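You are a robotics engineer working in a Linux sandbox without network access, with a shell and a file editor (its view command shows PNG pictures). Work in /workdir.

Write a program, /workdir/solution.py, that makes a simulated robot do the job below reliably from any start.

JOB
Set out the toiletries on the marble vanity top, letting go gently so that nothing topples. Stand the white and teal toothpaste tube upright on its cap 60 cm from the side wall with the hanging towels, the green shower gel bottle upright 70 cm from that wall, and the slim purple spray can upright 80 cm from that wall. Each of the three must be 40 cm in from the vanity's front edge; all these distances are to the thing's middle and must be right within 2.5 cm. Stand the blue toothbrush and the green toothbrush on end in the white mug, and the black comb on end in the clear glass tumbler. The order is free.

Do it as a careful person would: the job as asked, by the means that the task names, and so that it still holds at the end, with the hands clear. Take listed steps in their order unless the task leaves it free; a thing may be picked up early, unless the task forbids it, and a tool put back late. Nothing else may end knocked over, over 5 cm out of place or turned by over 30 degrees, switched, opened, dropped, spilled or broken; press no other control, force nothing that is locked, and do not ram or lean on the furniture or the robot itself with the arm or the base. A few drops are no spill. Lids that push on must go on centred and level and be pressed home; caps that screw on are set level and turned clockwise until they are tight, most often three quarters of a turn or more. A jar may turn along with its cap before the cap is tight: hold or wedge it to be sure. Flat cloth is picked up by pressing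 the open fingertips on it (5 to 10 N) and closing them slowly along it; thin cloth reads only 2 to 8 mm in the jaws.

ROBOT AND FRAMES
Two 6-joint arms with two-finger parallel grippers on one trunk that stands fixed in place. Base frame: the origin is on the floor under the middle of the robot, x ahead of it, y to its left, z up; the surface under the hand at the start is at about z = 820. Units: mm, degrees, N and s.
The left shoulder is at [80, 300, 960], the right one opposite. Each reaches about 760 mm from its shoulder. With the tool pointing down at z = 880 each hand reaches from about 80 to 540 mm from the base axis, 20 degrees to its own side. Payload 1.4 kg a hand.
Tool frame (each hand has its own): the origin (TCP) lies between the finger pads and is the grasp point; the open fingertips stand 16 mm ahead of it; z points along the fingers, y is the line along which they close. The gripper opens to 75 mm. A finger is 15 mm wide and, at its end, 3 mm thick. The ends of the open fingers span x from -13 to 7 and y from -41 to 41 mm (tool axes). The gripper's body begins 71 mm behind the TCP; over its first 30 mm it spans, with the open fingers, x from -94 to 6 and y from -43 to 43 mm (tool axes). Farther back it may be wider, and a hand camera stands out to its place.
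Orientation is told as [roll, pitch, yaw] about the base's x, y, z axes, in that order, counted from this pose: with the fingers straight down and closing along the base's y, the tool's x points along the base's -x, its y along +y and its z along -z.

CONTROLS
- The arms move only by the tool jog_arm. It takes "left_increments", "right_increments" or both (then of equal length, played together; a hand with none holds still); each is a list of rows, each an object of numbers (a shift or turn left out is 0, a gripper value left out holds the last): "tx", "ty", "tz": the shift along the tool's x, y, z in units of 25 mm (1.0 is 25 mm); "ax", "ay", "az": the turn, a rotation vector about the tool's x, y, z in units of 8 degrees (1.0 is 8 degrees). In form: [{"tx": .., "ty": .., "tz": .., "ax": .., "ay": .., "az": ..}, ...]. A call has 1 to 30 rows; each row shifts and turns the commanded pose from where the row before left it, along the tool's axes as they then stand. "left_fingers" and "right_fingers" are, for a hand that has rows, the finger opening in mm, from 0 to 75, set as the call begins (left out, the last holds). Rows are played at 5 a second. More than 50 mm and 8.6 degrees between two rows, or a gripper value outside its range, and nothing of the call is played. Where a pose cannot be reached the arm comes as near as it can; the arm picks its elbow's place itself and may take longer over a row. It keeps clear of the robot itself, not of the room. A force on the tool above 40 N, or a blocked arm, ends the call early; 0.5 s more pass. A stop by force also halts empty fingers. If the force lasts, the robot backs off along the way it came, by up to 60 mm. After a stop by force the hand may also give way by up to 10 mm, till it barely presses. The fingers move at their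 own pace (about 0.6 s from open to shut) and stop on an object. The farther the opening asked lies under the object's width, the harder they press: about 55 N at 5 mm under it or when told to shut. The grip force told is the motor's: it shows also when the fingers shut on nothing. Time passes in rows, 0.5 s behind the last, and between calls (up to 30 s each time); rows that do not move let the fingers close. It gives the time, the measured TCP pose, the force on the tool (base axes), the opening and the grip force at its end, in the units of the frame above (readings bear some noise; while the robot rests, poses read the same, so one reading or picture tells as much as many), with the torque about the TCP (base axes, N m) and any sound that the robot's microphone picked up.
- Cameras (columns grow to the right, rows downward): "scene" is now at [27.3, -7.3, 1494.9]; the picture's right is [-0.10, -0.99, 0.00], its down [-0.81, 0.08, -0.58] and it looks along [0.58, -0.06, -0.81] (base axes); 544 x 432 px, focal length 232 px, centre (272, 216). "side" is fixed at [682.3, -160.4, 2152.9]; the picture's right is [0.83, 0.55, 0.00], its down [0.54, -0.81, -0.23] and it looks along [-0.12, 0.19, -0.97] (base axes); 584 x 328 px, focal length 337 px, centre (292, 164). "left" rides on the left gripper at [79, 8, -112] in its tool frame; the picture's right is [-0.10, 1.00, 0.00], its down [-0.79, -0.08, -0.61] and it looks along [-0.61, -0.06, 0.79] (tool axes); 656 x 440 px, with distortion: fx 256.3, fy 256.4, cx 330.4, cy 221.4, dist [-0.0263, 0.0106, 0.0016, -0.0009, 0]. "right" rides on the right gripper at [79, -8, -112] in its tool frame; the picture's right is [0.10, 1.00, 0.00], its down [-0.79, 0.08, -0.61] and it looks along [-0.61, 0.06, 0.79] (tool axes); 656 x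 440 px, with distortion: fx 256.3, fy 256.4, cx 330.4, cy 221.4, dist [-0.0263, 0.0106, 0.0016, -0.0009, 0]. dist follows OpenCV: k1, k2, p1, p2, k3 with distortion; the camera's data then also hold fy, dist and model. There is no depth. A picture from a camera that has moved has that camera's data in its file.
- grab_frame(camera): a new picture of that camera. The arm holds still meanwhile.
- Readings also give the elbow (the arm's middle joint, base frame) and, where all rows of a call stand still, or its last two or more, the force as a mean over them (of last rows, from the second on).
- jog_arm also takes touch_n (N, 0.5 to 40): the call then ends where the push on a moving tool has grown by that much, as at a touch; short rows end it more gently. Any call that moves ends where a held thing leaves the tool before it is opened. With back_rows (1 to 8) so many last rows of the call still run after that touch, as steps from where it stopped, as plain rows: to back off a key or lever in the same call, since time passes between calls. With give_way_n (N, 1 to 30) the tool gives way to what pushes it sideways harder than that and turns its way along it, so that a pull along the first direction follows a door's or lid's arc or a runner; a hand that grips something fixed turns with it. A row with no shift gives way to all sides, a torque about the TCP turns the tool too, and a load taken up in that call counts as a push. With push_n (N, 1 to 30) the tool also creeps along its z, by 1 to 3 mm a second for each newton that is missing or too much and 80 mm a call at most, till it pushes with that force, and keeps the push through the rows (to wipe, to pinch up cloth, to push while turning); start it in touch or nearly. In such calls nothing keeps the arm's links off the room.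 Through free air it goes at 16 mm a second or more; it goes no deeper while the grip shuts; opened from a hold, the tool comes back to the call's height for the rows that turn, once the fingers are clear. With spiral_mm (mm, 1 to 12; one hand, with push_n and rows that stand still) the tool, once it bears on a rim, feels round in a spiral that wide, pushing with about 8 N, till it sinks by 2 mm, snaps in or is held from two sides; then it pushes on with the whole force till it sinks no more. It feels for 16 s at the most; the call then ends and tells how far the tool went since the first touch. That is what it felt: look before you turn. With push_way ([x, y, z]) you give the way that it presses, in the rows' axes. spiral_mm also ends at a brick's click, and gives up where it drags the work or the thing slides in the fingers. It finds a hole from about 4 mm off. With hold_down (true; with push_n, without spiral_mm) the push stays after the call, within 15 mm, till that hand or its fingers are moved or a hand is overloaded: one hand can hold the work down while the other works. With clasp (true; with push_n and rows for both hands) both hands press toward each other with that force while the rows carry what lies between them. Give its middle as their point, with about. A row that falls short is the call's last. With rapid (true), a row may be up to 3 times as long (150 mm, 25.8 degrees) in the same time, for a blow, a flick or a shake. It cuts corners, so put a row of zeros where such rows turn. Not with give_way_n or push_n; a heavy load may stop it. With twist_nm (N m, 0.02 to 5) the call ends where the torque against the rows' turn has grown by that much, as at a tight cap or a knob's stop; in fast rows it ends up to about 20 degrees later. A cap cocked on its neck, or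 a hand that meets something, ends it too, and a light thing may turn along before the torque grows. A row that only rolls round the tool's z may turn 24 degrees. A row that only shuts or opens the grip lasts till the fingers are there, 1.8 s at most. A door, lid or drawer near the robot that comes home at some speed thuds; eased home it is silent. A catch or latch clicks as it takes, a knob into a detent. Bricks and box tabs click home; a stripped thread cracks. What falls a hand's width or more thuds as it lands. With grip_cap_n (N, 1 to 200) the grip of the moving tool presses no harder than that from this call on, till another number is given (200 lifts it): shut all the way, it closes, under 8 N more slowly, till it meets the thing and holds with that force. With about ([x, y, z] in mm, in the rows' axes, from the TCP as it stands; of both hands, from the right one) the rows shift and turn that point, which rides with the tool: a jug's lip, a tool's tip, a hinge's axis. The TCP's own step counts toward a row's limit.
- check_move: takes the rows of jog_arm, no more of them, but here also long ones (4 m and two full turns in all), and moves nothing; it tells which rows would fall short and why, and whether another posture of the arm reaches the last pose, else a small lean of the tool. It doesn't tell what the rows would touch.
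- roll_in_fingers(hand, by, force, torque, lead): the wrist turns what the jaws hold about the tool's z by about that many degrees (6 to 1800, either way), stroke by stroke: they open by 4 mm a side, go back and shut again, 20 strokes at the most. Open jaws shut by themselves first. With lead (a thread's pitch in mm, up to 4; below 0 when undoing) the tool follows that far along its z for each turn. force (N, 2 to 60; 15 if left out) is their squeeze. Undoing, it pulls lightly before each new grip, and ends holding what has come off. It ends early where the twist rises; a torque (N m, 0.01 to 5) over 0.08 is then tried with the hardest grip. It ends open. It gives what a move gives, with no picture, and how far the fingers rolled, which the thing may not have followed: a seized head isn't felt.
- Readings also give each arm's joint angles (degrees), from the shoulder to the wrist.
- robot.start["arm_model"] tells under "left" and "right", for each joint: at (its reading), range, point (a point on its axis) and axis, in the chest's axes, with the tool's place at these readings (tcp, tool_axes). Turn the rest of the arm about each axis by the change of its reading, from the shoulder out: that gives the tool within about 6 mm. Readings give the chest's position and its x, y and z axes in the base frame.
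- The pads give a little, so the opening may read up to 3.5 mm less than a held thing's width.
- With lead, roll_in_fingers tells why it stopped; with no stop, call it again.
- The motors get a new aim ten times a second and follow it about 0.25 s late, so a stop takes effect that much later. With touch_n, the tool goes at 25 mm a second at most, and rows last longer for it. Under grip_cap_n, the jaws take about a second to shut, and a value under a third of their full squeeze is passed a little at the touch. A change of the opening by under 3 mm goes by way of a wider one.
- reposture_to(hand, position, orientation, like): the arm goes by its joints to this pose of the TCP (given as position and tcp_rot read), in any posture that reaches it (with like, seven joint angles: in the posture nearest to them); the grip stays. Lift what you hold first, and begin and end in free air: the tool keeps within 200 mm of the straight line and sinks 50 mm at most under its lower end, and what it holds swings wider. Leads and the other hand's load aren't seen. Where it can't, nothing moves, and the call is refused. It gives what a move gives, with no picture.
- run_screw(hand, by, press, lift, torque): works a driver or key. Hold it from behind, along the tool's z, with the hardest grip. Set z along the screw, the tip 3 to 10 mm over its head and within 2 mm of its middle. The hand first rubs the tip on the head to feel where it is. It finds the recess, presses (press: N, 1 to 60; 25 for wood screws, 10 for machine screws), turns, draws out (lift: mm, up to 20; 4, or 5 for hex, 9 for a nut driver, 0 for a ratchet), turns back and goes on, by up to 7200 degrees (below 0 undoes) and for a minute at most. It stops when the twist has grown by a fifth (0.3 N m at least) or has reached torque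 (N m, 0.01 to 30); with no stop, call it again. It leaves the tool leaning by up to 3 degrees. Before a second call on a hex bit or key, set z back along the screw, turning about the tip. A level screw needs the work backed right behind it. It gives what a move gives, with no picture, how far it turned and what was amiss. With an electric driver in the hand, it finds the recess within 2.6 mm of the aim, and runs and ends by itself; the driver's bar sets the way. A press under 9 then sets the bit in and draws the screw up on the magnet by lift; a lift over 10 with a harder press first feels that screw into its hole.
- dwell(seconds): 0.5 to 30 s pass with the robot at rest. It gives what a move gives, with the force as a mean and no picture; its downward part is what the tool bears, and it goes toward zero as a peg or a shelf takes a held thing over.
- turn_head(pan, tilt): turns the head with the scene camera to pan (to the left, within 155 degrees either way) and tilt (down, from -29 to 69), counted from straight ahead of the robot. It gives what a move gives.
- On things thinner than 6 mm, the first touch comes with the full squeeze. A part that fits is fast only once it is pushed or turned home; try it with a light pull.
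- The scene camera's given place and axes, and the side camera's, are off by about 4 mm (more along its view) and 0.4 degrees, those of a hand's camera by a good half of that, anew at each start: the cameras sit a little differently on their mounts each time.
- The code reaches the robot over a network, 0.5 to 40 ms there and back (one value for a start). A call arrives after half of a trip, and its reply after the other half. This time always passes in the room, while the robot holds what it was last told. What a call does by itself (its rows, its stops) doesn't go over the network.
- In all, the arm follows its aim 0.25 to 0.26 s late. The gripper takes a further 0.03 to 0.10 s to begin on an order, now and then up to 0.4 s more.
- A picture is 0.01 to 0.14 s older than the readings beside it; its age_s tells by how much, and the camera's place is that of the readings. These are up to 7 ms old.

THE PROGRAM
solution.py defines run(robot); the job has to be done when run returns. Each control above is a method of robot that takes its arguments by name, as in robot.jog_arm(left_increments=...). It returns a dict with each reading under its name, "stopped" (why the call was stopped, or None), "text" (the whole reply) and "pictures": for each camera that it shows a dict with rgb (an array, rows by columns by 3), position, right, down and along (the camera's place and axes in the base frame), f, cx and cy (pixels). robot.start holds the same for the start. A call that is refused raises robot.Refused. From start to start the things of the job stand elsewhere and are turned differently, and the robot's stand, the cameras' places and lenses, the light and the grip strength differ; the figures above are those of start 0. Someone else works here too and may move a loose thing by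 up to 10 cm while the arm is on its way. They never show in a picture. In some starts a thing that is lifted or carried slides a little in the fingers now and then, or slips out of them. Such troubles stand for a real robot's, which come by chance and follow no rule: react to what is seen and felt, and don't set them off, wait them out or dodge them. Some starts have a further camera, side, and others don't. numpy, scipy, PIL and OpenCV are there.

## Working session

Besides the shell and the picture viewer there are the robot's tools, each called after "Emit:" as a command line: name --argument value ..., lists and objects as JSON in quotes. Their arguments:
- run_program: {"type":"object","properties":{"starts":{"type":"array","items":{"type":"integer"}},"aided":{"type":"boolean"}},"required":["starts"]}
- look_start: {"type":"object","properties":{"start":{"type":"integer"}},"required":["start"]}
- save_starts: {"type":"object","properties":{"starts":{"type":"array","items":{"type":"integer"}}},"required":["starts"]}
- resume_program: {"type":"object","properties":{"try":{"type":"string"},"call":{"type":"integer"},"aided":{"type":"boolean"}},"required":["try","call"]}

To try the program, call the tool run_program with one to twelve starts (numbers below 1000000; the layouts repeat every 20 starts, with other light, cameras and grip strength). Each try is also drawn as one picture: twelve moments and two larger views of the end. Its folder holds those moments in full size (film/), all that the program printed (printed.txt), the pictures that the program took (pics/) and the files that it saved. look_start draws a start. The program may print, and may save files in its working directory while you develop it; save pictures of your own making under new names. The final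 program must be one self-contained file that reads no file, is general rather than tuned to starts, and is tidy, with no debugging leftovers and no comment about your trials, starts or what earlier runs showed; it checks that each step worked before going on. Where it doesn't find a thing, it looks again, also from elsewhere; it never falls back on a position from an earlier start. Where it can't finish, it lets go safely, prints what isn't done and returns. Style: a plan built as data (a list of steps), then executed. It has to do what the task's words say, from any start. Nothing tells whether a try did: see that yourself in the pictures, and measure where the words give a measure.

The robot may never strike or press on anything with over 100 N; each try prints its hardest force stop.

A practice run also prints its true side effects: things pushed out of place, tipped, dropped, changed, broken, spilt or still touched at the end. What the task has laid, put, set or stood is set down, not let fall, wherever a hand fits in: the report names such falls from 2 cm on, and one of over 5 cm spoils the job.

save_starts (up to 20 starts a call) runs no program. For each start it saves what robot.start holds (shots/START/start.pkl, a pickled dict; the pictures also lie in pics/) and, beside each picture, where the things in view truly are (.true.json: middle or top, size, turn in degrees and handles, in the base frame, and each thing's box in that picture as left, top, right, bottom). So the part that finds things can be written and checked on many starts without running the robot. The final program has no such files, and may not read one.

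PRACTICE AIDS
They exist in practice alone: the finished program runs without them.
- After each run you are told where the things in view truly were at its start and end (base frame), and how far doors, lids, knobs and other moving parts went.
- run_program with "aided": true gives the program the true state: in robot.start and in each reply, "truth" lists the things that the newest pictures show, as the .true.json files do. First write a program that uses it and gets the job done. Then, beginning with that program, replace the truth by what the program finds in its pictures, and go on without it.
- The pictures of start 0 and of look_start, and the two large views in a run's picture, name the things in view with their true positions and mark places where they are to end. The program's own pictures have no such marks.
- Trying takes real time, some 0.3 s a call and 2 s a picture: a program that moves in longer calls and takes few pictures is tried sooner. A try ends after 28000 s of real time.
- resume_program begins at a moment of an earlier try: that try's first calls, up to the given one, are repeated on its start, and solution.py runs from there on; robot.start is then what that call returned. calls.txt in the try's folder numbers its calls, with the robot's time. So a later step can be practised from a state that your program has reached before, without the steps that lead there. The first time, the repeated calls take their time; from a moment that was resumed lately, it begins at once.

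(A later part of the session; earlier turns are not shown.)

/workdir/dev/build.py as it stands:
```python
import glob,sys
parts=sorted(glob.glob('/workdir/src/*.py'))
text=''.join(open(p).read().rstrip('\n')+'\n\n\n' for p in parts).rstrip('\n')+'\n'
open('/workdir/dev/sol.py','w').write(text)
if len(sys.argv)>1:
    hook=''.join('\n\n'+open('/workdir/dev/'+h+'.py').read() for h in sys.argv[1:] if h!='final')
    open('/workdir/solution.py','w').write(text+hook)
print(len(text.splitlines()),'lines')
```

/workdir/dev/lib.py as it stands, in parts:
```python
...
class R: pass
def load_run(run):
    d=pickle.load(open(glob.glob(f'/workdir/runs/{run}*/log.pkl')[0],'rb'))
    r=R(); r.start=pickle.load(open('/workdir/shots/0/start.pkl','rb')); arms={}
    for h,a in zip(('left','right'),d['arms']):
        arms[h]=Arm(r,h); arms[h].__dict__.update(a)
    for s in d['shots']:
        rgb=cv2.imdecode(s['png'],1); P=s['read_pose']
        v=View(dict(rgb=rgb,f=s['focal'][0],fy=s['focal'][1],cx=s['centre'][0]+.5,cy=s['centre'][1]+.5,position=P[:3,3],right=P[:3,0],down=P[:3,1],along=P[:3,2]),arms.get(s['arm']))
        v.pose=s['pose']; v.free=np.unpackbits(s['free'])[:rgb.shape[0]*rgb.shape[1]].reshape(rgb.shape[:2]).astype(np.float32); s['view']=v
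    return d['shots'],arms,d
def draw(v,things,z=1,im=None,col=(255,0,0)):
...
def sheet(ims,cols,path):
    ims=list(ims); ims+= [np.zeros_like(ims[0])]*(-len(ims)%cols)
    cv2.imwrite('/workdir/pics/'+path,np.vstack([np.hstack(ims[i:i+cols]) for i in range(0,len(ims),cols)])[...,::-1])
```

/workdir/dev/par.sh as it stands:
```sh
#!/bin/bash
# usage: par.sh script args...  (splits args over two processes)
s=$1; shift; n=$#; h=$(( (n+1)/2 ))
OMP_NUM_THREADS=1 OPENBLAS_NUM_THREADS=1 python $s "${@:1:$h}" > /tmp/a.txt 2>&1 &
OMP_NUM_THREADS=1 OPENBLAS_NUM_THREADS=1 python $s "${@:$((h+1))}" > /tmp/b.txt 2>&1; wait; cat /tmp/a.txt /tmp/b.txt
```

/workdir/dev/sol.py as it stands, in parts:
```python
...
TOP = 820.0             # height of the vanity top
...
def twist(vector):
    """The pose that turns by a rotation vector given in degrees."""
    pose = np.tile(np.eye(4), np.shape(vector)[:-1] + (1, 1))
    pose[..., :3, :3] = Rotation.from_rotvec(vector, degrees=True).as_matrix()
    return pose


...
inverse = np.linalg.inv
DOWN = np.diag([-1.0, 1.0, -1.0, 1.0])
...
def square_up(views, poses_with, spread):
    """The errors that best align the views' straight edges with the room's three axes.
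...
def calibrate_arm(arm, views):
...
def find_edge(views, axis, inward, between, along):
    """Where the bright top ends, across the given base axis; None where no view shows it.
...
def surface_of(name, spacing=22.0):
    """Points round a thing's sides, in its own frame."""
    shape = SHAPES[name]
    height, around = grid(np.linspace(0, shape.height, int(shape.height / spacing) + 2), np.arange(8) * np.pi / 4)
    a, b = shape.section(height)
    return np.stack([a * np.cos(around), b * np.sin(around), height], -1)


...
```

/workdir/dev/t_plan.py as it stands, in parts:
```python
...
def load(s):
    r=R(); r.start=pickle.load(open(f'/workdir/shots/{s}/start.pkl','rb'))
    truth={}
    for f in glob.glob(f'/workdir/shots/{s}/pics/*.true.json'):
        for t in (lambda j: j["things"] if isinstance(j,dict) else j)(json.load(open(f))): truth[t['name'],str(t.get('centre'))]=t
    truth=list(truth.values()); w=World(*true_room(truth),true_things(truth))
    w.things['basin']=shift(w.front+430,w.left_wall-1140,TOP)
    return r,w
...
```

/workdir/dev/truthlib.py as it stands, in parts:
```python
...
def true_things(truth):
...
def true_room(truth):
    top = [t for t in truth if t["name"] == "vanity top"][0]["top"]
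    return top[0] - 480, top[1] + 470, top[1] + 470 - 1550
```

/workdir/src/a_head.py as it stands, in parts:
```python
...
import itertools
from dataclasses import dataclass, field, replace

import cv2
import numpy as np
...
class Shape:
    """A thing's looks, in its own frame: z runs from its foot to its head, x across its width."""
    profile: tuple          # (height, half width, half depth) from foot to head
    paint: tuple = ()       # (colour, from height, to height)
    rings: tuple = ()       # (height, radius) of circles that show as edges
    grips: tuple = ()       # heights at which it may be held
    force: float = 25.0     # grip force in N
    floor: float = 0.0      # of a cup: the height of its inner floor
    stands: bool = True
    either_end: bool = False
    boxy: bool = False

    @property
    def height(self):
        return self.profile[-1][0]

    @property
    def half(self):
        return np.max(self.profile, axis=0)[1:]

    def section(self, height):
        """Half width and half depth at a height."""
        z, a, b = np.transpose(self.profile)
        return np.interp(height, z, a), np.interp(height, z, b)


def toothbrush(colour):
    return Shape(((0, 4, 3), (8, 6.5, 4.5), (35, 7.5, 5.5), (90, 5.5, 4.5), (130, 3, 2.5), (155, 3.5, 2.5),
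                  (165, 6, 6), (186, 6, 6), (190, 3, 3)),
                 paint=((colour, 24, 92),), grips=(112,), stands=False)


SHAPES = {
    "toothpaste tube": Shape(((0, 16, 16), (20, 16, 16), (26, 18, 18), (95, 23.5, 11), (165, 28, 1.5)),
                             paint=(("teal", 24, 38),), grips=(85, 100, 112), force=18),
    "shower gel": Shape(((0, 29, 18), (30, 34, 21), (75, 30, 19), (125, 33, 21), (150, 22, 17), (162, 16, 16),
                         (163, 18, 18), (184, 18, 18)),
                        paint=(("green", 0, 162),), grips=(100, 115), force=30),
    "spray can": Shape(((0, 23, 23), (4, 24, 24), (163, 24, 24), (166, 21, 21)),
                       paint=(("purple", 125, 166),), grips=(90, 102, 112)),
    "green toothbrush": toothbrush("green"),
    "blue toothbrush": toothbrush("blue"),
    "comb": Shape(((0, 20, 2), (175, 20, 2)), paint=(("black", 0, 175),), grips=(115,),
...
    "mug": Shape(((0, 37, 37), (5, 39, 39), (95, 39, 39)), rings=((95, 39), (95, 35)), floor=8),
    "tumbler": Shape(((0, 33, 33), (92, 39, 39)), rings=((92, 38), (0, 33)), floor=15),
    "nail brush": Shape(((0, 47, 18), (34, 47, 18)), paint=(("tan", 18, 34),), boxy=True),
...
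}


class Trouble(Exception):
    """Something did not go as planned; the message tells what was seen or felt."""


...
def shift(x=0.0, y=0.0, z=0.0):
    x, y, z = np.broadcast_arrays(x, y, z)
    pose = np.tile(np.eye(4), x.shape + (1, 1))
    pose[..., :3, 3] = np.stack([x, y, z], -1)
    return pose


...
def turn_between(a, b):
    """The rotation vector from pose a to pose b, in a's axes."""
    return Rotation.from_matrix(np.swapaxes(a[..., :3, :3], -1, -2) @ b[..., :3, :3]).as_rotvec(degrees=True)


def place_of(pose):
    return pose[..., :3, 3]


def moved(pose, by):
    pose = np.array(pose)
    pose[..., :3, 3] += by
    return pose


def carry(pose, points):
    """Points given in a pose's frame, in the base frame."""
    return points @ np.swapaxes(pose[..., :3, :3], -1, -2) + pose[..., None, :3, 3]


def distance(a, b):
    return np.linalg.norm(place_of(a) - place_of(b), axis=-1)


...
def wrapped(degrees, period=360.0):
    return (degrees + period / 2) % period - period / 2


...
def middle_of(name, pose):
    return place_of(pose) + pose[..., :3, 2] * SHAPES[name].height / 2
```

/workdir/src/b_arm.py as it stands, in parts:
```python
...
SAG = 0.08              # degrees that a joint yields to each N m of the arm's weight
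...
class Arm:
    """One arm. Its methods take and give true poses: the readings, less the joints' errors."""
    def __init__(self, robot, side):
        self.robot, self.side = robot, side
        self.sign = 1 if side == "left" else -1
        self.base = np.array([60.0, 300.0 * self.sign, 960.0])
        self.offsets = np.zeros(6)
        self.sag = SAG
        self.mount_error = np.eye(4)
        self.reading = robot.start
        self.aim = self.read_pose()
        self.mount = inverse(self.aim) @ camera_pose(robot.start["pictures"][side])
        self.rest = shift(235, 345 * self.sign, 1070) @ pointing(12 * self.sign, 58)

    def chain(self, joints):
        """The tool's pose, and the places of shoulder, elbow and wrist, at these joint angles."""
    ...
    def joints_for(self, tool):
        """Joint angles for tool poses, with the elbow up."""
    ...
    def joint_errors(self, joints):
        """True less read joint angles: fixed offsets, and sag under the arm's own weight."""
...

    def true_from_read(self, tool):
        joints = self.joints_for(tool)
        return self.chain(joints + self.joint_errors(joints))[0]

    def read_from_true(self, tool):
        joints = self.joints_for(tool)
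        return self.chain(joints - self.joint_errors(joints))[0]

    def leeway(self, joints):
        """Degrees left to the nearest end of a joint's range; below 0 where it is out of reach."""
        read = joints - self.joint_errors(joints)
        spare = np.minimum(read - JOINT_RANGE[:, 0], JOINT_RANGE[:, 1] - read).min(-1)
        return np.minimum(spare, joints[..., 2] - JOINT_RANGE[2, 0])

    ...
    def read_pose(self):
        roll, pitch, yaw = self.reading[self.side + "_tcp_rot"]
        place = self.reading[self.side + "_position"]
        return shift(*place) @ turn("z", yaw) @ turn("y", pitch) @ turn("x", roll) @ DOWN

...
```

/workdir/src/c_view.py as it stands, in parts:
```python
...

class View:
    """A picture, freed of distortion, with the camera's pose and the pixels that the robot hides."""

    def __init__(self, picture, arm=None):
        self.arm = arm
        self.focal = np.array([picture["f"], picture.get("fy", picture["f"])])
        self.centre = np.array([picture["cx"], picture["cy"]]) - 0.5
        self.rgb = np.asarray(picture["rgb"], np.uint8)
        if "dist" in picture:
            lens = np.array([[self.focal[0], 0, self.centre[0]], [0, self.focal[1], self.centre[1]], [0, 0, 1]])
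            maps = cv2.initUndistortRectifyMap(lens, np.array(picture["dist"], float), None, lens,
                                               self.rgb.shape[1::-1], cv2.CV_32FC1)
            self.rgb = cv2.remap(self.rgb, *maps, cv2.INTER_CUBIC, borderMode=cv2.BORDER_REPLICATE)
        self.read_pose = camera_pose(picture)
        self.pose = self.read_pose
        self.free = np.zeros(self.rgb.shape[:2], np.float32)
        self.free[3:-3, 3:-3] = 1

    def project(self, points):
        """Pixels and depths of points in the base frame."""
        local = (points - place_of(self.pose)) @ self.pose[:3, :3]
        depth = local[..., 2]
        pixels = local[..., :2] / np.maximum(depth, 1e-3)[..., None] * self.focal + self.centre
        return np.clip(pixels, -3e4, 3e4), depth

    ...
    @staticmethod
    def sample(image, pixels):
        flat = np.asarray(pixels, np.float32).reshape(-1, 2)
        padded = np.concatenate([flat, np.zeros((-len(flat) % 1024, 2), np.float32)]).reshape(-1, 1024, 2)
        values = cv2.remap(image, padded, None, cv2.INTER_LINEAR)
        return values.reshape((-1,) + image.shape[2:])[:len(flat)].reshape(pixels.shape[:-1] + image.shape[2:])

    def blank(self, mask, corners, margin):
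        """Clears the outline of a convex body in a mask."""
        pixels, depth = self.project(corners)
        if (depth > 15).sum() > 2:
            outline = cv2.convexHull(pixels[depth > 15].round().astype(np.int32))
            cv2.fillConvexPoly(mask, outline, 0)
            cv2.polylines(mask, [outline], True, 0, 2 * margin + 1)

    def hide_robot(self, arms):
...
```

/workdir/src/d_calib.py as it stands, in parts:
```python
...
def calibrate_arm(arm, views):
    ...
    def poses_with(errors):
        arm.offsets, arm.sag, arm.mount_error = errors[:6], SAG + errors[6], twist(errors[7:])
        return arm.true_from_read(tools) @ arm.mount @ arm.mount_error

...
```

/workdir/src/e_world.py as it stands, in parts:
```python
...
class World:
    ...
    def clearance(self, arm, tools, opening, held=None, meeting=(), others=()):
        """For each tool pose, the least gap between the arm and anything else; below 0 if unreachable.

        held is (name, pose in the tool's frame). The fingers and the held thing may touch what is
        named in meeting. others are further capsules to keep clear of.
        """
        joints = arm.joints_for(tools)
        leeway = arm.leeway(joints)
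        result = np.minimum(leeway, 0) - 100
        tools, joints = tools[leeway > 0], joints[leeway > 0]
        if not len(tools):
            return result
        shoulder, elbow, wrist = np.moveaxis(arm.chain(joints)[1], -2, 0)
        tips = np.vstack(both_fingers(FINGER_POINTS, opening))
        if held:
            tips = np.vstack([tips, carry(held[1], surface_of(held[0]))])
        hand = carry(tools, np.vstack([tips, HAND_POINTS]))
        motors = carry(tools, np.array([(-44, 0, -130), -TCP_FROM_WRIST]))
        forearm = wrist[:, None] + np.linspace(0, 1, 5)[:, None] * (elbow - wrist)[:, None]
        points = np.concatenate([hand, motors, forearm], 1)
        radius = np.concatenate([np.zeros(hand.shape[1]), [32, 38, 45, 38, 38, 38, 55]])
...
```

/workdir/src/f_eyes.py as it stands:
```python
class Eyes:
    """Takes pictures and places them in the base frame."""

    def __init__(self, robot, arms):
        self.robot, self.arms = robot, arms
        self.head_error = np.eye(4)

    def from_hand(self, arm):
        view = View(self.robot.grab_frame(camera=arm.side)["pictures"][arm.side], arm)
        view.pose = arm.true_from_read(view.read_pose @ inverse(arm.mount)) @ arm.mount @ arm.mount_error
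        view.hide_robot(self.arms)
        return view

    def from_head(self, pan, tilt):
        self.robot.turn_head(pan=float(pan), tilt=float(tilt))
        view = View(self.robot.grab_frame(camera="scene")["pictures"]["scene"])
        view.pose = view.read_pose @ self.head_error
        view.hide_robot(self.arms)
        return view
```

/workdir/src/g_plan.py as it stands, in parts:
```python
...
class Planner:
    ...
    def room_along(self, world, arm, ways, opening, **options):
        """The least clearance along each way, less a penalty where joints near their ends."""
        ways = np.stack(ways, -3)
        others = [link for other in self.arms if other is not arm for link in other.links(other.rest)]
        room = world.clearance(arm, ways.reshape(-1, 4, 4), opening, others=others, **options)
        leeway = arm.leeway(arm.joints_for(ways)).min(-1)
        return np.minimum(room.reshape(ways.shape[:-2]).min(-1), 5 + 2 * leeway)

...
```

View /workdir/pics/o.png

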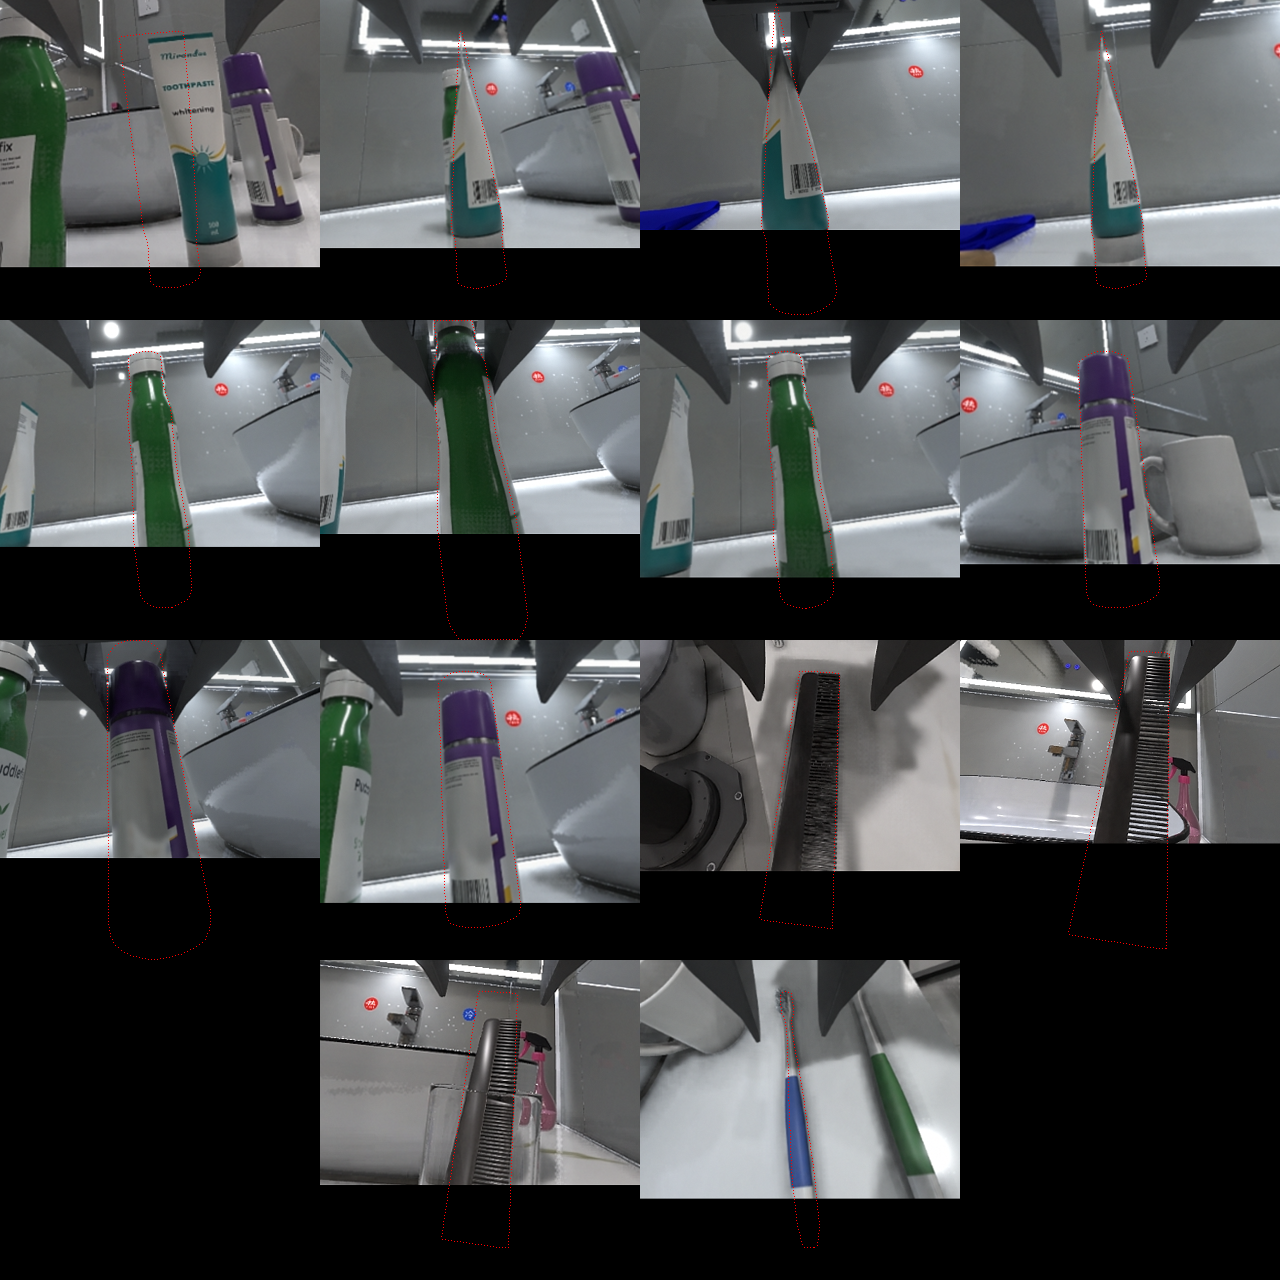

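```bash
cd /workdir; python - <<'EOF'
import sys; sys.path.insert(0,'/workdir/dev')
from lib import *
np.set_printoptions(precision=2)
for run in ('006_start23','006_start20'):
    S,arms,d=load_run(run); Xf,Yl,Yr=true_room(sum([s['truth'] for s in S],[]))
    for s in S:
        v=s['view']
        if not v.arm or v.arm.side!='left': continue
        e=square_up([v],lambda e:(twist(e)@v.pose)[None],np.full(3,3.))
        o=[find_edge([v],*a) for a in ((0,1,(150,550),(-400,600)),(1,-1,(650,1300),(Xf+30,Xf+600)),(0,-1,(Xf+600,Xf+900),(200,900)))]
        print(s['tag'][:12].ljust(12),v.arm.joints_for(v.read_pose@inverse(v.arm.mount)).round(0),e,[None if a is None else round(a-b) for a,b in zip(o,(Xf,Yl,Xf+730))])
    if run=='006_start23':
        T=true_things(sum([s['truth'] for s in S],[]))
        ims=[draw(s['view'],T)[::-1,::-1] for s in (S[3],S[4],S[8],S[-1])]; sheet(ims,2,'o.png')
EOF
```

```text
             [-23. -13.  99.  77.   0.   1.] [ 0.01 -0.41 -0.05] [-22, None, 4]
             [ -6. -28. 108.  49. -27.  21.] [ 0.02 -0.19  0.09] [-22, None, 24]
             [ 10. -37. 123.  19. -10.   3.] [-0.01  0.05  0.04] [None, None, 31]
             [47. 35. 41. 61.  5. -5.] [-1.63  1.61 -0.17] [None, 60, 133]
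             [58. 35. 35. 79. -4.  7.] [-0.27  0.16 -0.15] [None, 12, 44]
             [ 16. -35. 109.  72.  -2.   3.] [-0.07  0.02  0.05] [-16, 8, 28]
again toothp [ 17.  38.  79.  39. -74.  76.] [ 0.36 -0.76  0.67] [-28, None, None]
             [-23. -13.  99.  77.  -0.   1.] [ 0.23 -0.13 -0.08] [4, None, 38]
             [ -7. -28. 108.  49. -27.  21.] [ 0.08 -0.02 -0.2 ] [6, None, 42]
             [ 10. -37. 122.  19. -10.   3.] [ 0.    0.18 -0.08] [None, None, 67]
             [ 38.  37.  36.  64.  11. -12.] [ 1.06  0.02 -0.6 ] [None, 21, 58]
             [49. 31. 43. 76.  1. -1.] [ 0.78 -0.22  0.1 ] [None, 23, 48]
             [ 16. -35. 109.  72.  -3.   3.] [-0.79  0.18 -0.45] [6, 23, 50]
again toothp [  4.   8. 147. -54. -22.   3.] [0.11 0.16 0.86] [None, None, 36]
hand toothpa [ 6. 67. 42. -6. -3.  0.] [ 0.22  0.38 -0.15] [None, None, 28]
again toothp [  6.  44.  91. -36.  -3.  -0.] [0.19 0.45 0.36] [None, None, 151]
again shower [-11.  31. 111. -42.   9.  -1.] [0.73 0.4  0.46] [None, None, 104]
hand shower  [-2. 66. 45. -7. -3.  1.] [0.48 0.41 0.17] [None, None, 86]
again shower [ -2.  43.  93. -35.  -3.   1.] [0.43 0.34 0.31] [None, None, 42]
again spray  [ -5.  26. 121. -44. -45.   7.] [-0.06 -0.02  0.42] [None, None, None]
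hand spray c [-10.  73.  29.  -0.  -4.  -0.] [0.79 0.24 0.02] [None, None, 54]
again spray  [ -9.  45.  88. -34.  -3.   0.] [0.65 0.29 0.  ] [None, None, 94]
again blue t [-41.  50.  59.  54.  13.  50.] [ 0.63  0.34 -0.38] [2, None, None]
```

View /workdir/pics/o.png

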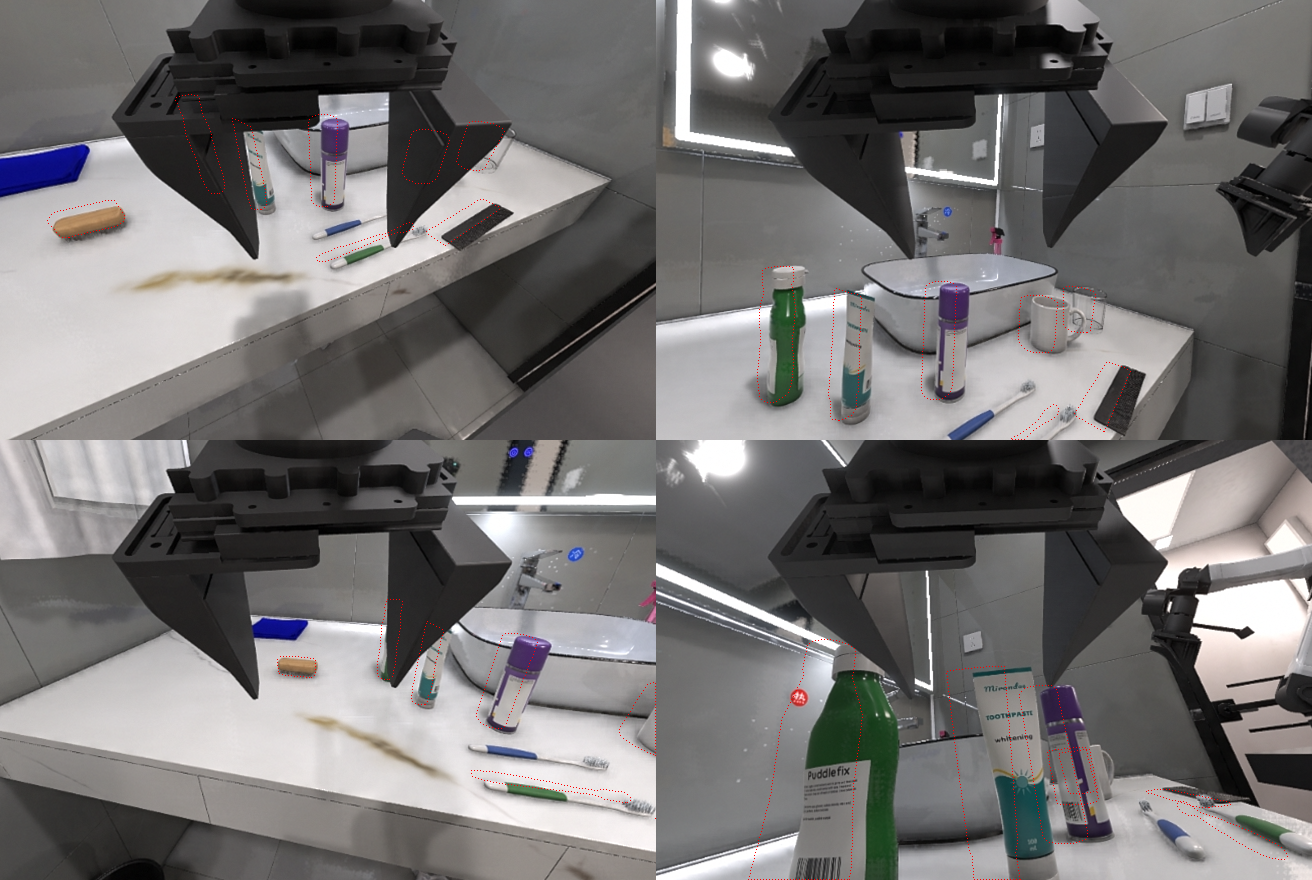

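```bash
cd /workdir; python - <<'EOF'
s=open('/workdir/src/a_head.py').read()
a=s.index("    paint: tuple"); b=s.index("    grips: tuple")
s=s[:a]+'''    colour: str = None
    paint: tuple = ()       # (from height, to height, share of the surface there that has the colour)
    rings: tuple = ()       # (height, radius) of circles that show all round
'''+s[b:]
a=s.index("def toothbrush"); b=s.index("class Trouble")
s=s[:a]+'''def toothbrush(colour):
    return Shape(((0, 4, 3), (8, 6, 4.5), (35, 7.5, 5), (90, 5.5, 4.5), (130, 3, 2.5), (155, 3.5, 2.5),
                  (165, 6, 5), (186, 6, 5), (190, 3, 3)),
                 colour, ((24, 92, 1.0),), grips=(112,), stands=False)


SHAPES = {
    "basin": Shape(((0, 145, 205), (130, 180, 245)), boxy=True),
    "shower gel": Shape(((0, 29, 18), (30, 34, 21), (75, 30, 19), (125, 33, 21), (150, 24, 18), (164, 17, 17),
                         (165, 19, 19), (184, 19, 19)),
                        "green", ((0, 110, 0.5), (110, 164, 1.0)), grips=(100, 115), force=45),
    "spray can": Shape(((0, 23, 23), (4, 24, 24), (163, 24, 24), (166, 21, 21)),
                       "purple", ((0, 125, 0.3), (125, 166, 1.0)), grips=(90, 102, 112), force=45),
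    "toothpaste tube": Shape(((0, 17, 17), (22, 17, 17), (26, 18, 18), (60, 21, 16), (110, 25, 9.5), (165, 28, 1.5)),
                             "teal", ((23, 40, 1.0), (40, 80, 0.5)), grips=(85, 100, 112), force=25),
    "mug": Shape(((0, 37, 37), (5, 39, 39), (95, 39, 39)), rings=((95, 39), (95, 35)), floor=8),
    "tumbler": Shape(((0, 33, 33), (92, 39, 39)), rings=((92, 38), (0, 33), (12, 30)), floor=12),
    "nail brush": Shape(((0, 47, 18), (34, 47, 18)), "tan", ((0, 18, 0.3), (18, 34, 1.0)), boxy=True),
    "comb": Shape(((0, 20, 2), (175, 20, 2)), "black", ((0, 175, 0.8),), grips=(115,),
                  stands=False, either_end=True, boxy=True),
    "green toothbrush": toothbrush("green"),
    "blue toothbrush": toothbrush("blue"),
}
HUES = {"tan": 30, "green": 118, "teal": 183, "blue": 220, "purple": 266}


'''+s[b:]
s=s.replace("from dataclasses import dataclass, field, replace\n","from dataclasses import dataclass, field, replace\nfrom functools import cache\n")
open('/workdir/src/a_head.py','w').write(s)

s=open('/workdir/src/c_view.py').read()
s=s.replace('''        self.free[3:-3, 3:-3] = 1
''','''        self.free[3:-3, 3:-3] = 1
        self.maps = {}
''')
s=s.rstrip('\n')+'''

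    def edges(self, slack):
        """For each of eight directions, how clear an edge lies across it within slack pixels: 0 to 1."""
        if ("edges", slack) not in self.maps:
            image = cv2.GaussianBlur(np.log(self.rgb + np.float32(25)), (0, 0), 0.7)
            dx, dy = (cv2.Sobel(image, -1, *order, scale=1 / 8) for order in ((1, 0), (0, 1)))
            xx, xy, yy = (cv2.GaussianBlur(product.mean(2), (0, 0), 0.7) for product in (dx * dx, dx * dy, dy * dy))
            grain = 2.5 * np.sqrt(np.median(xx + yy)) + 0.006
            layers = []
            for angle in np.arange(8) * np.pi / 8:
                across = (xx - yy) * np.float32(np.cos(2 * angle)) + 2 * xy * np.float32(np.sin(2 * angle))
                across = np.sqrt(np.maximum(across - 0.55 * (xx + yy), 0) / 0.45)
                layer = across / (across + grain)
                layers.append(widened(layer, slack) - cv2.GaussianBlur(layer, (0, 0), 3 + 2 * slack))
            self.maps["edges", slack] = np.array(layers)
        return self.maps["edges", slack]

    def tint(self, colour):
        """How surely each pixel has a colour, judged against the room's greys: 0 to 1."""
        if colour not in self.maps:
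            rgb = cv2.GaussianBlur(self.rgb.astype(np.float32), (0, 0), 0.6) + 1
            grey = rgb[rgb.mean(2) > np.percentile(rgb, 60)]
            rgb /= np.median(grey / grey.mean(1, keepdims=True), axis=0)
            hue, saturation, value = np.moveaxis(cv2.cvtColor(rgb, cv2.COLOR_RGB2HSV), -1, 0)
            if colour == "black":
                sure = ramp(value / np.percentile(value, 92), 0.6, 0.4) * ramp(saturation, 0.45, 0.3)
            else:
                sure = ramp(np.abs(wrapped(hue - HUES[colour])), 26, 14) * ramp(saturation * value / (value + 25), 0.1, 0.25)
            self.maps[colour] = sure.astype(np.float32)
        return self.maps[colour]
'''
s=s.replace('''class View:''','''def ramp(values, none, full):
    return np.clip((values - none) / (full - none), 0, 1)


def widened(image, slack):
    """Spreads an image's peaks by slack pixels, fading toward the rim."""
    if not slack:
        return image
    return cv2.GaussianBlur(cv2.dilate(image, np.ones((slack // 2 * 2 + 1,) * 2)), (0, 0), slack / 2)


class View:''',1)
open('/workdir/src/c_view.py','w').write(s)
EOF
cat > src/f_fit.py <<'EOF'
# ---------------------------------------------------------------- fitting shapes to pictures

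@cache
def stations_of(name):
    """Heights along a thing, with its section, the section's slope and the share of colour there."""
    shape = SHAPES[name]
    count = int(np.clip(shape.height / 9, 6, 20))
    heights = (np.arange(count) + 0.5) * shape.height / count
    half = np.transpose(shape.section(heights))
    slope = (np.transpose(shape.section(heights + 4)) - np.transpose(shape.section(heights - 4))) / 8
    paint = sum((share * (heights > low) * (heights <= high) for low, high, share in shape.paint), np.zeros(count))
    return heights, half, slope, paint


@cache
def rings_of(name):
    """Points on a thing's end faces and circles: place, tangent, end (-1, 1, or 0 if always seen), length."""
    shape = SHAPES[name]
    rings = [(0.0, *shape.section(0), -1), (shape.height, *shape.section(shape.height), 1)]
    rings = [ring for ring in rings if ring[0] not in dict(shape.rings)] + [(z, r, r, 0) for z, r in shape.rings]
    parts = []
    for z, a, b, end in rings:
        angle = np.linspace(0, 2 * np.pi, int(np.clip(max(a, b) / 8, 1, 12)) * 4 + 1) + np.pi / 4 * (a < 10)
        power = 0.5 if shape.boxy else 1
        x, y = (size * np.sign(wave) * np.abs(wave)**power for size, wave in ((a, np.cos(angle)), (b, np.sin(angle))))
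        corners = np.stack([x, y, np.full_like(x, z)], -1)
        chord = np.diff(corners, axis=0)
        length = np.linalg.norm(chord, axis=1)
        parts.append(((corners[1:] + corners[:-1]) / 2 * (1.01, 1.01, 1), chord / length[:, None], np.full(len(chord), end), length))
    return [np.concatenate(column) for column in zip(*parts)]


class Sight:
    """A view, with what is in front of the thing sought blanked out."""

    def __init__(self, view, things=None):
        self.view = view
        self.limit = np.where(view.free > 0.5, np.float32(1e4), np.float32(0))
        for name, pose in (things or {}).items():
            if name not in ("basin", "tumbler"):
                clear = np.ones_like(view.free)
                view.blank(clear, carry(pose, surface_of(name)), 1)
                depth = view.project(middle_of(name, pose))[1] + SHAPES[name].half.max()
                self.limit[clear == 0] = np.minimum(self.limit[clear == 0], depth)

    def shows(self, pixels, depth):
        return (depth > 25) & (depth < self.view.sample(self.limit, pixels, cv2.INTER_NEAREST))

    def evidence(self, name, poses, slack=0):
        """For each pose: how well the picture bears the thing out (1 at best), and the share of it in view."""
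        view, shape = self.view, SHAPES[name]
        heights, half, slope, paint = stations_of(name)
        eye = np.einsum("nji,nj->ni", poses[:, :3, :3], place_of(view.pose) - place_of(poses))
        toward = eye[:, None, :2] / half
        spread = np.arccos(np.minimum(1 / (np.linalg.norm(toward, axis=-1) + 1e-9), 1))
        angle = np.arctan2(toward[..., 1], toward[..., 0])[..., None] + spread[..., None] * (-1, 1, -0.5, 0, 0.5)
        around = np.stack([np.cos(angle), np.sin(angle)], -1)
        level = np.ones_like(around[..., :1])
        skin = np.concatenate([around * half[:, None], level * heights[:, None, None]], -1)
        along = np.concatenate([around * slope[:, None], level], -1)[:, :, :2].reshape(len(poses), -1, 3)

        ring, tangent, end, length = rings_of(name)
        to_eye = eye[:, None] - ring
        on_outline = (end == 0) | ((to_eye[..., 2] * end > 0) != (np.cross(to_eye, tangent)[..., 2] > 0))
        outline = np.concatenate([skin[:, :, :2].reshape(along.shape), np.broadcast_to(ring, to_eye.shape)], 1)
        tangents = np.concatenate([along, np.broadcast_to(tangent, to_eye.shape)], 1)
        weight = np.concatenate([np.full(along.shape[:2], shape.height / len(heights)), on_outline * length], 1)
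        weight /= weight.sum(1, keepdims=True)
        pixels, depth = view.project(carry(poses, outline))
        way = view.project(carry(poses, outline + tangents))[0] - pixels
        layer = np.round(np.arctan2(way[..., 0], -way[..., 1]) * 8 / np.pi).astype(int) % 8
        weight = weight * self.shows(pixels, depth)
        edges = view.edges(slack)
        stacked = pixels + layer[..., None] * (0, edges.shape[1])
        score = 2 * (weight * view.sample(edges.reshape(-1, edges.shape[2]), stacked)).sum(1)
        if not shape.colour:
            return score, weight.sum(1)

        sides = pixels[:, :along.shape[1]].reshape(len(poses), -1, 2, 2)
        across = sides - sides[:, :, ::-1]
        beside = sides + across * (0.1 + (2.5 + slack) / (np.linalg.norm(across, axis=-1, keepdims=True) + 0.5))
        inside, depth = view.project(carry(poses, skin[:, :, 2:].reshape(len(poses), -1, 3)))
        tint, paint = view.tint(shape.colour), paint / paint.sum()
        seen = self.shows(inside, depth).reshape(len(poses), -1, 3)
        within = (seen * view.sample(tint, inside).reshape(seen.shape)).mean(2)
        without = (seen[..., :2] * view.sample(tint, beside)).mean(2)
        match = (1.4 * within - 0.7 * without - 0.4 * seen.mean(2)) @ paint - 0.5 * within @ ((paint == 0) * paint.max())
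        return (score + match) / 2, weight.sum(1)


def evidence(sights, name, poses, slack=0.0):
    """The evidence and the share in view, summed over sights; slack is in mm."""
    total = np.zeros((2, len(poses)))
    for sight in sights:
        away = np.median(distance(sight.view.pose, poses))
        pixels = min((0, 2, 4, 8), key=lambda size: abs(size - slack * sight.view.focal[0] / away))
        for first in range(0, len(poses), 1500):
            total[:, first:first + 1500] += sight.evidence(name, poses[first:first + 1500], pixels)
    return total


def climb(merit_of, spread, rounds=6, count=120):
    """The parameters near zero with the greatest merit, found by ever closer random trials."""
    dice = np.random.default_rng(0)
    best, spread = np.zeros(len(spread)), np.array(spread, float)
    for _ in range(rounds):
        trials = best + spread * np.vstack([0 * best, dice.normal(size=(count, len(best)))])
        order = np.argsort(-merit_of(trials))
        best = trials[order[0]]
        spread = 0.35 * spread + 0.6 * trials[order[:count // 10]].std(0)
    return best
EOF
sed -i 's/def sample(image, pixels):/def sample(image, pixels, blending=cv2.INTER_LINEAR):/; s/cv2.remap(image, padded, None, cv2.INTER_LINEAR)/cv2.remap(image, padded, None, blending)/' src/c_view.py
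mv src/f_eyes.py src/f_z_eyes.py; python dev/build.py
cat > dev/t_armerr.py <<'EOF'
from lib import *
np.set_printoptions(precision=1)
def view_error(v,T,Xf=None):
    names=[n for n in T if n!='nail brush']
    e=square_up([v],lambda e:(twist(e)@v.pose)[None],np.full(3,.7))
    v.pose=shift(*place_of(v.pose))@twist(e)@moved(v.pose,-place_of(v.pose))
    sights={n:Sight(v,{k:p for k,p in T.items() if k!=n}) for n in names}
    d=np.zeros(3)
    for slack,sp in ((12,12),(5,5),(0,2)):
        f=lambda tr: sum(evidence([sights[n]],n,shift(*(-(d+tr)).T)@T[n],slack)[0] for n in names)
        d=d+climb(f,[sp]*3,5,150)
    ev=[evidence([sights[n]],n,(shift(*-d)@T[n])[None]) for n in names]
    return d,e,sum(x[0,0] for x in ev),sum(x[1,0] for x in ev)
if __name__=='__main__':
  out={}
  for run in sys.argv[1:]:
    if run.startswith('003'):
        st,log=pickle.load(open('/workdir/runs/'+run+'/log.pkl','rb')); r=R(); r.start=st; V=[]
        T=true_things(list({(t['name'],str(t.get('centre'))):t for c,x in log for t in x['truth']}.values()))
        for h in ('left','right'):
            arm=Arm(r,h); vs=[View(x['pictures'][c],arm) for c,x in log if c==h]
            for v in vs: v.hide_robot([arm])
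            calibrate_arm(arm,vs); V+=vs
    else:
        S,arms,d=load_run(run); S=S[:14]; V=[s['view'] for s in S if s['view'].arm]
        T=true_things(list({(t['name'],str(t.get('centre'))):t for s in S[:13] for t in s['truth']}.values()))
    res=[]
    for v in V:
        d,e,sc,vis=view_error(v,T); arm=v.arm; read=v.read_pose@inverse(arm.mount); true=moved(v.pose,d)@inverse(arm.mount); v.maps={}
        if sc>1.0:
            res.append((arm.side,read,true,sc))
            if arm.side=='left': print(run,arm.side[0],arm.joints_for(read).round(0),'model err',d,'TCP true-read',place_of(true)-place_of(read),'rot',turn_between(read,true)@read[:3,:3].T,'%.1f/%.1f'%(sc,vis))
    pickle.dump(res,open('/tmp/armerr_%s.pkl'%run,'wb'))
EOF
cd dev; ./par.sh t_armerr.py 006_start23 006_start20 003_start12
```

```text
1215 lines
006_start23 l [-23. -13.  99.  77.   0.   1.] model err [18.5 12.7 -0.5] TCP true-read [-2.8 12.3 -6. ] rot [0.3 5.6 4. ] 2.1/3.3
006_start23 l [ -6. -28. 108.  49. -27.  21.] model err [21.4  9.4 -4.1] TCP true-read [  2.8   2.8 -20.2] rot [-3.   8.1  1.9] 3.1/7.1
006_start23 l [ 16. -35. 109.  72.  -2.   3.] model err [18.5  8.8 -3.8] TCP true-read [  2.8  -4.3 -14.7] rot [-4.7  4.5  3.4] 1.9/3.7
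006_start23 l [ 17.  38.  79.  39. -74.  76.] model err [21.8  8.7  4.8] TCP true-read [ 4.7 -4.4 -9. ] rot [-4.1  9.4  1. ] 2.4/6.2
006_start20 l [-23. -13.  99.  77.  -0.   1.] model err [-6.8  0.3  0.6] TCP true-read [1.2 1.9 1.1] rot [ 2.4 -2.6  0.1] 1.9/3.3
006_start20 l [ -7. -28. 108.  49. -27.  21.] model err [-6.  -2.1 -0. ] TCP true-read [ 0.2 -0.3  1.5] rot [ 1.8 -1.5  1.4] 2.6/6.5
006_start20 l [ 16. -35. 109.  72.  -3.   3.] model err [-4.3  0.6 -3.5] TCP true-read [ 0.2  6.1 -1.4] rot [ 2.1 -0.8  0.6] 2.1/4.6
006_start20 l [  4.   8. 147. -54. -22.   3.] model err [-7.9  0.2  1. ] TCP true-read [-3.   1.6  4.9] rot [ 0.4 -1.   2.9] 1.0/3.4
003_start12 l [  8. -22. 108.  64.  -4.   7.] model err [4.9 3.  2.2] TCP true-read [-6.2  1.3 -5.9] rot [-1.3  3.5  4.1] 2.7/5.6
003_start12 l [  1. -23. 109.  50.  -1.   1.] model err [ 7.2  5.8 -1.3] TCP true-read [ -2.    3.8 -12.8] rot [-2.1  3.3  3.1] 2.2/4.5
003_start12 l [ 0. -2. 88. 49. -0.  0.] model err [6.  4.8 2.1] TCP true-read [ -2.3   2.2 -11.4] rot [-1.8  3.4  3. ] 1.1/2.4
003_start12 l [  9.   1.  80.  56. -29.  27.] model err [7.3 3.1 2.6] TCP true-read [ -1.2   1.  -11.5] rot [-2.3  5.3  3.4] 1.7/3.9
003_start12 l [-16.  -3.  90.  59.   9.  27.] model err [8.7 3.8 3.3] TCP true-read [-2.2  6.  -8.2] rot [-0.1  3.3  3.9] 3.3/6.3
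003_start12 l [-20.  -7.  97.  57.  11.  63.] model err [5.2 4.8 2.8] TCP true-read [-4.7  9.4 -7.6] rot [-0.   2.4  4.1] 2.6/4.9
003_start12 l [-10.  -4.  90.  59.   6.  -8.] model err [4.9 0.8 3.6] TCP true-read [-4.3  1.6 -7.1] rot [-0.4  3.2  3.9] 2.1/4.5
003_start12 l [ -5.  -6.  93.  59.   3. -43.] model err [5.8 1.6 2.1] TCP true-read [-1.3  1.7 -8.6] rot [-0.5  3.3  3.5] 1.4/3.1
003_start12 l [ -2. -12. 101.  56.   1. -81.] model err [ 5.3 -0.1  1.6] TCP true-read [ 0.2  1.2 -9.8] rot [-0.9  3.2  3.4] 1.4/3.2
003_start12 l [  9. -22. 108.  63.  -5.   7.] model err [ 4.7 -0.   2.5] TCP true-read [-6.1 -1.8 -5.3] rot [-1.2  3.3  4. ] 2.6/5.8
003_start12 l [  0. -38. 135.  60.  -0.   0.] model err [3.7 2.4 2.8] TCP true-read [-8.7  2.3 -3.2] rot [-0.1  3.3  3.8] 1.3/3.1
```

```bash
cd /workdir/dev; cat > /tmp/t1.py <<'EOF'
import sys; sys.path.insert(0,'/workdir/dev')
from t_armerr import *
for run in sys.argv[1:]:
    if run.startswith('00') and run[2] in '34':
        st,log=pickle.load(open('/workdir/runs/'+run+'/log.pkl','rb')); r=R(); r.start=st; arms={}; V=[]
        log=[x[:2] for x in log]
        T=true_things(list({(t['name'],str(t.get('centre'))):t for c,x in log for t in x['truth']}.values()))
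        for h in ('left','right'):
            arm=arms[h]=Arm(r,h); vs=[View(x['pictures'][c],arm) for c,x in log if c==h]
            if not vs: continue
            for v in vs: v.hide_robot([arm])
            calibrate_arm(arm,vs); V+=vs
    else:
        S,arms,d=load_run(run); st=d['start']; V=[s['view'] for s in S[:13] if s['view'].arm]
        T=true_things(list({(t['name'],str(t.get('centre'))):t for s in S[:13] for t in s['truth']}.values()))
    for h,arm in arms.items():
        D=[]
        for v in V:
            if v.arm is arm:
                d,e,sc,vis=view_error(v,T); v.maps={}
                if sc>1.2: D.append(d)
        if not D: continue
        arm.reading=st; p=arm.read_pose(); home=shift(398,300*arm.sign,885)@DOWN
        print(run,h,arm.offsets,'err',np.median(D,0),np.std(D,0),len(D),'at start',place_of(p)-place_of(arm.true_from_read(p)),'home',place_of(home)-place_of(arm.true_from_read(home)),place_of(p))
EOF
./par.sh /tmp/t1.py 006_start23 006_start20 003_start12 003_start0 003_start4 004_start2
```

```text
006_start23 left [-0.7  0.2  0.4  4.3 -0.9 -5.1] err [18.5  9.4 -3.8] [1.4 1.7 1.7] 3 at start [22.8 10.5  2.5] home [22.8 10.4  2.5] [398.  300.3 886.5]
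006_start23 right [ 1.   0.   0.1  0.6 -2.9 -0.9] err [1.6 0.2 0.6] [1.7 1.9 2.3] 3 at start [5.2 3.6 3.7] home [5.2 3.6 3.6] [ 398.1 -300.6  885.2]
006_start20 left [-1.2 -0.1 -0.1 -1.7  3.4 -0.4] err [-6.   0.3 -0. ] [1.1 1.2 1.8] 3 at start [-6.8 -2.3  2.1] home [-6.7 -2.3  2.2] [396.6 298.7 885.4]
006_start20 right [ 0.7 -0.1 -0.1 -1.2 -1.7  3.7] err [-6.9  0.1 -1.6] [0.4 2.  0.7] 3 at start [-3.6 -2.1  4.1] home [-3.7 -2.1  4.1] [ 397.2 -300.7  884.6]
003_start12 left [-0.4  0.1  0.2  2.3  1.5 -4.1] err [5.3 2.7 2.6] [1.4 1.9 1.3] 10 at start [14.   0.1  2.3] home [14.1  0.7  4.7] [307.3 298.  885.5]
003_start12 right [ 0.8  0.   0.   0.4 -2.9  2.8] err [ 2.2 -3.9  0.2] [1.5 2.  2. ] 8 at start [4.1 1.8 4. ] home [4.  1.8 4. ] [ 398.2 -298.6  884.5]
003_start0 left [-0.8 -0.1 -0.1 -1.3  3.1 -0. ] err [-8.6 -4.5  2.4] [1.5 1.6 1.1] 12 at start [-3.6 -4.2  4.4] home [-3.6 -4.1  4.4] [397.  301.2 885.4]
003_start0 right [ 0.3 -0.1 -0.1 -1.  -1.4  3.3] err [-8.  -2.   2.9] [2.4 1.9 1.6] 10 at start [-2.5 -0.3  4. ] home [-2.6 -0.3  4. ] [ 397.2 -300.9  884.7]
003_start4 left [-0.2 -0.  -0.  -0.2  0.7  1.2] err [-4.6  2.2 -0. ] [1.1 1.3 0.8] 7 at start [ 0.8 -1.6  3.6] home [ 0.8 -1.6  3.6] [398.  299.6 885.9]
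003_start4 right [-0.5  0.1  0.2  2.3  0.8  5.4] err [ 9.  -2.4  2.6] [2.4 2.  1.7] 9 at start [13.  -3.7  3.2] home [12.9 -3.8  3.1] [ 399.4 -297.4  884.9]
004_start2 left [-0.  -0.1 -0.2 -2.2  0.7  1.9] err [-11.8  -0.2   0.5] [2.5 1.4 1.1] 4 at start [-4.1 -9.6  1.5] home [-8.9 -3.6  2.6] [262.3 588.2 887.4]
```

```bash
cd /workdir; python - <<'EOF'
s=open('/workdir/src/b_arm.py').read()
s=s.replace('''    def true_from_read(self, tool):
        joints = self.joints_for(tool)
        return self.chain(joints + self.joint_errors(joints))[0]

    def read_from_true(self, tool):
        joints = self.joints_for(tool)
''','''    def set_errors(self, offsets, sag):
        """The offsets turn the hand; in the middle of its reach they leave the fingertips where they are read."""
        middle = shift(400, self.base[1], 885) @ DOWN
        self.offsets, self.sag = offsets, sag
        self.drift = place_of(middle) - place_of(self.chain(self.joints_for(middle) + offsets)[0])

    def true_from_read(self, tool):
        joints = self.joints_for(tool)
        return moved(self.chain(joints + self.joint_errors(joints))[0], self.drift)

    def read_from_true(self, tool):
        joints = self.joints_for(moved(tool, -self.drift))
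''')
s=s.replace('''        self.offsets = np.zeros(6)
        self.sag = SAG
''','''        self.offsets, self.sag, self.drift = np.zeros(6), SAG, np.zeros(3)
''')
s=s.replace('''    def leeway(self, joints):
        """Degrees left to the nearest end of a joint's range; below 0 where it is out of reach."""
''','''    def leeway(self, tool):
        """Degrees left to the nearest end of a joint's range; below 0 where the pose is out of reach."""
        joints = self.joints_for(moved(tool, -self.drift))
''')
open('/workdir/src/b_arm.py','w').write(s)
s=open('/workdir/src/d_calib.py').read()
s=s.replace("        arm.offsets, arm.sag, arm.mount_error = errors[:6], SAG + errors[6], twist(errors[7:])\n","        arm.set_errors(errors[:6], SAG + errors[6])\n        arm.mount_error = twist(errors[7:])\n")
open('/workdir/src/d_calib.py','w').write(s)
s=open('/workdir/src/e_world.py').read()
s=s.replace('''        joints = arm.joints_for(tools)
        leeway = arm.leeway(joints)
''','''        leeway = arm.leeway(tools)
''').replace("        tools, joints = tools[leeway > 0], joints[leeway > 0]\n","        tools = tools[leeway > 0]\n").replace("arm.chain(joints)[1]","arm.chain(arm.joints_for(tools))[1]")
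open('/workdir/src/e_world.py','w').write(s)
s=open('/workdir/src/g_plan.py').read()
s=s.replace("arm.leeway(arm.joints_for(ways))","arm.leeway(ways)")
open('/workdir/src/g_plan.py','w').write(s)
s=open('/workdir/dev/lib.py').read()
s=s.replace("arms[h].__dict__.update(a)","arms[h].__dict__.update(a); arms[h].set_errors(a['offsets'],a['sag'])")
s=s.replace("v.pose=s['pose'];","v.pose=s['pose'] if not v.arm else v.arm.true_from_read(P@inverse(v.arm.mount))@v.arm.mount@v.arm.mount_error;")
open('/workdir/dev/lib.py','w').write(s)
EOF
python dev/build.py; python - <<'EOF'
import sys; sys.path.insert(0,'/workdir/dev')
from lib import *
ims=[]
for run in ('006_start20','006_start23'):
    S,arms,d=load_run(run); Xf,Yl,Yr=true_room(sum([s['truth'] for s in S],[]))
    for i in (0,1,6,7,8):
        v=S[i]['view']; print(i,find_edge([v],1,-1,(650,1300),(Xf+30,Xf+600)),Yl)
        x,y=np.meshgrid(np.arange(Xf+760,Xf-40,-2.),np.arange(Yl+128,Yl-128,-1.),indexing='ij')
        px,dd=v.project(np.stack([x,y,np.full_like(x,TOP)],-1)); im=v.sample(v.rgb,px).copy(); im[::12,128]=(255,0,0); ims.append(im)
sheet(ims,5,'o.png')
EOF
```

```text
1221 lines
0 944.5 950.0
1 None 950.0
6 968.0 950.0
7 970.5 950.0
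8 971.0 950.0
0 1001.4999999999999 1000.0
1 986.3846153846154 1000.0
6 1067.0 1000.0
7 1020.4999999999999 1000.0
8 1015.5 1000.0
```

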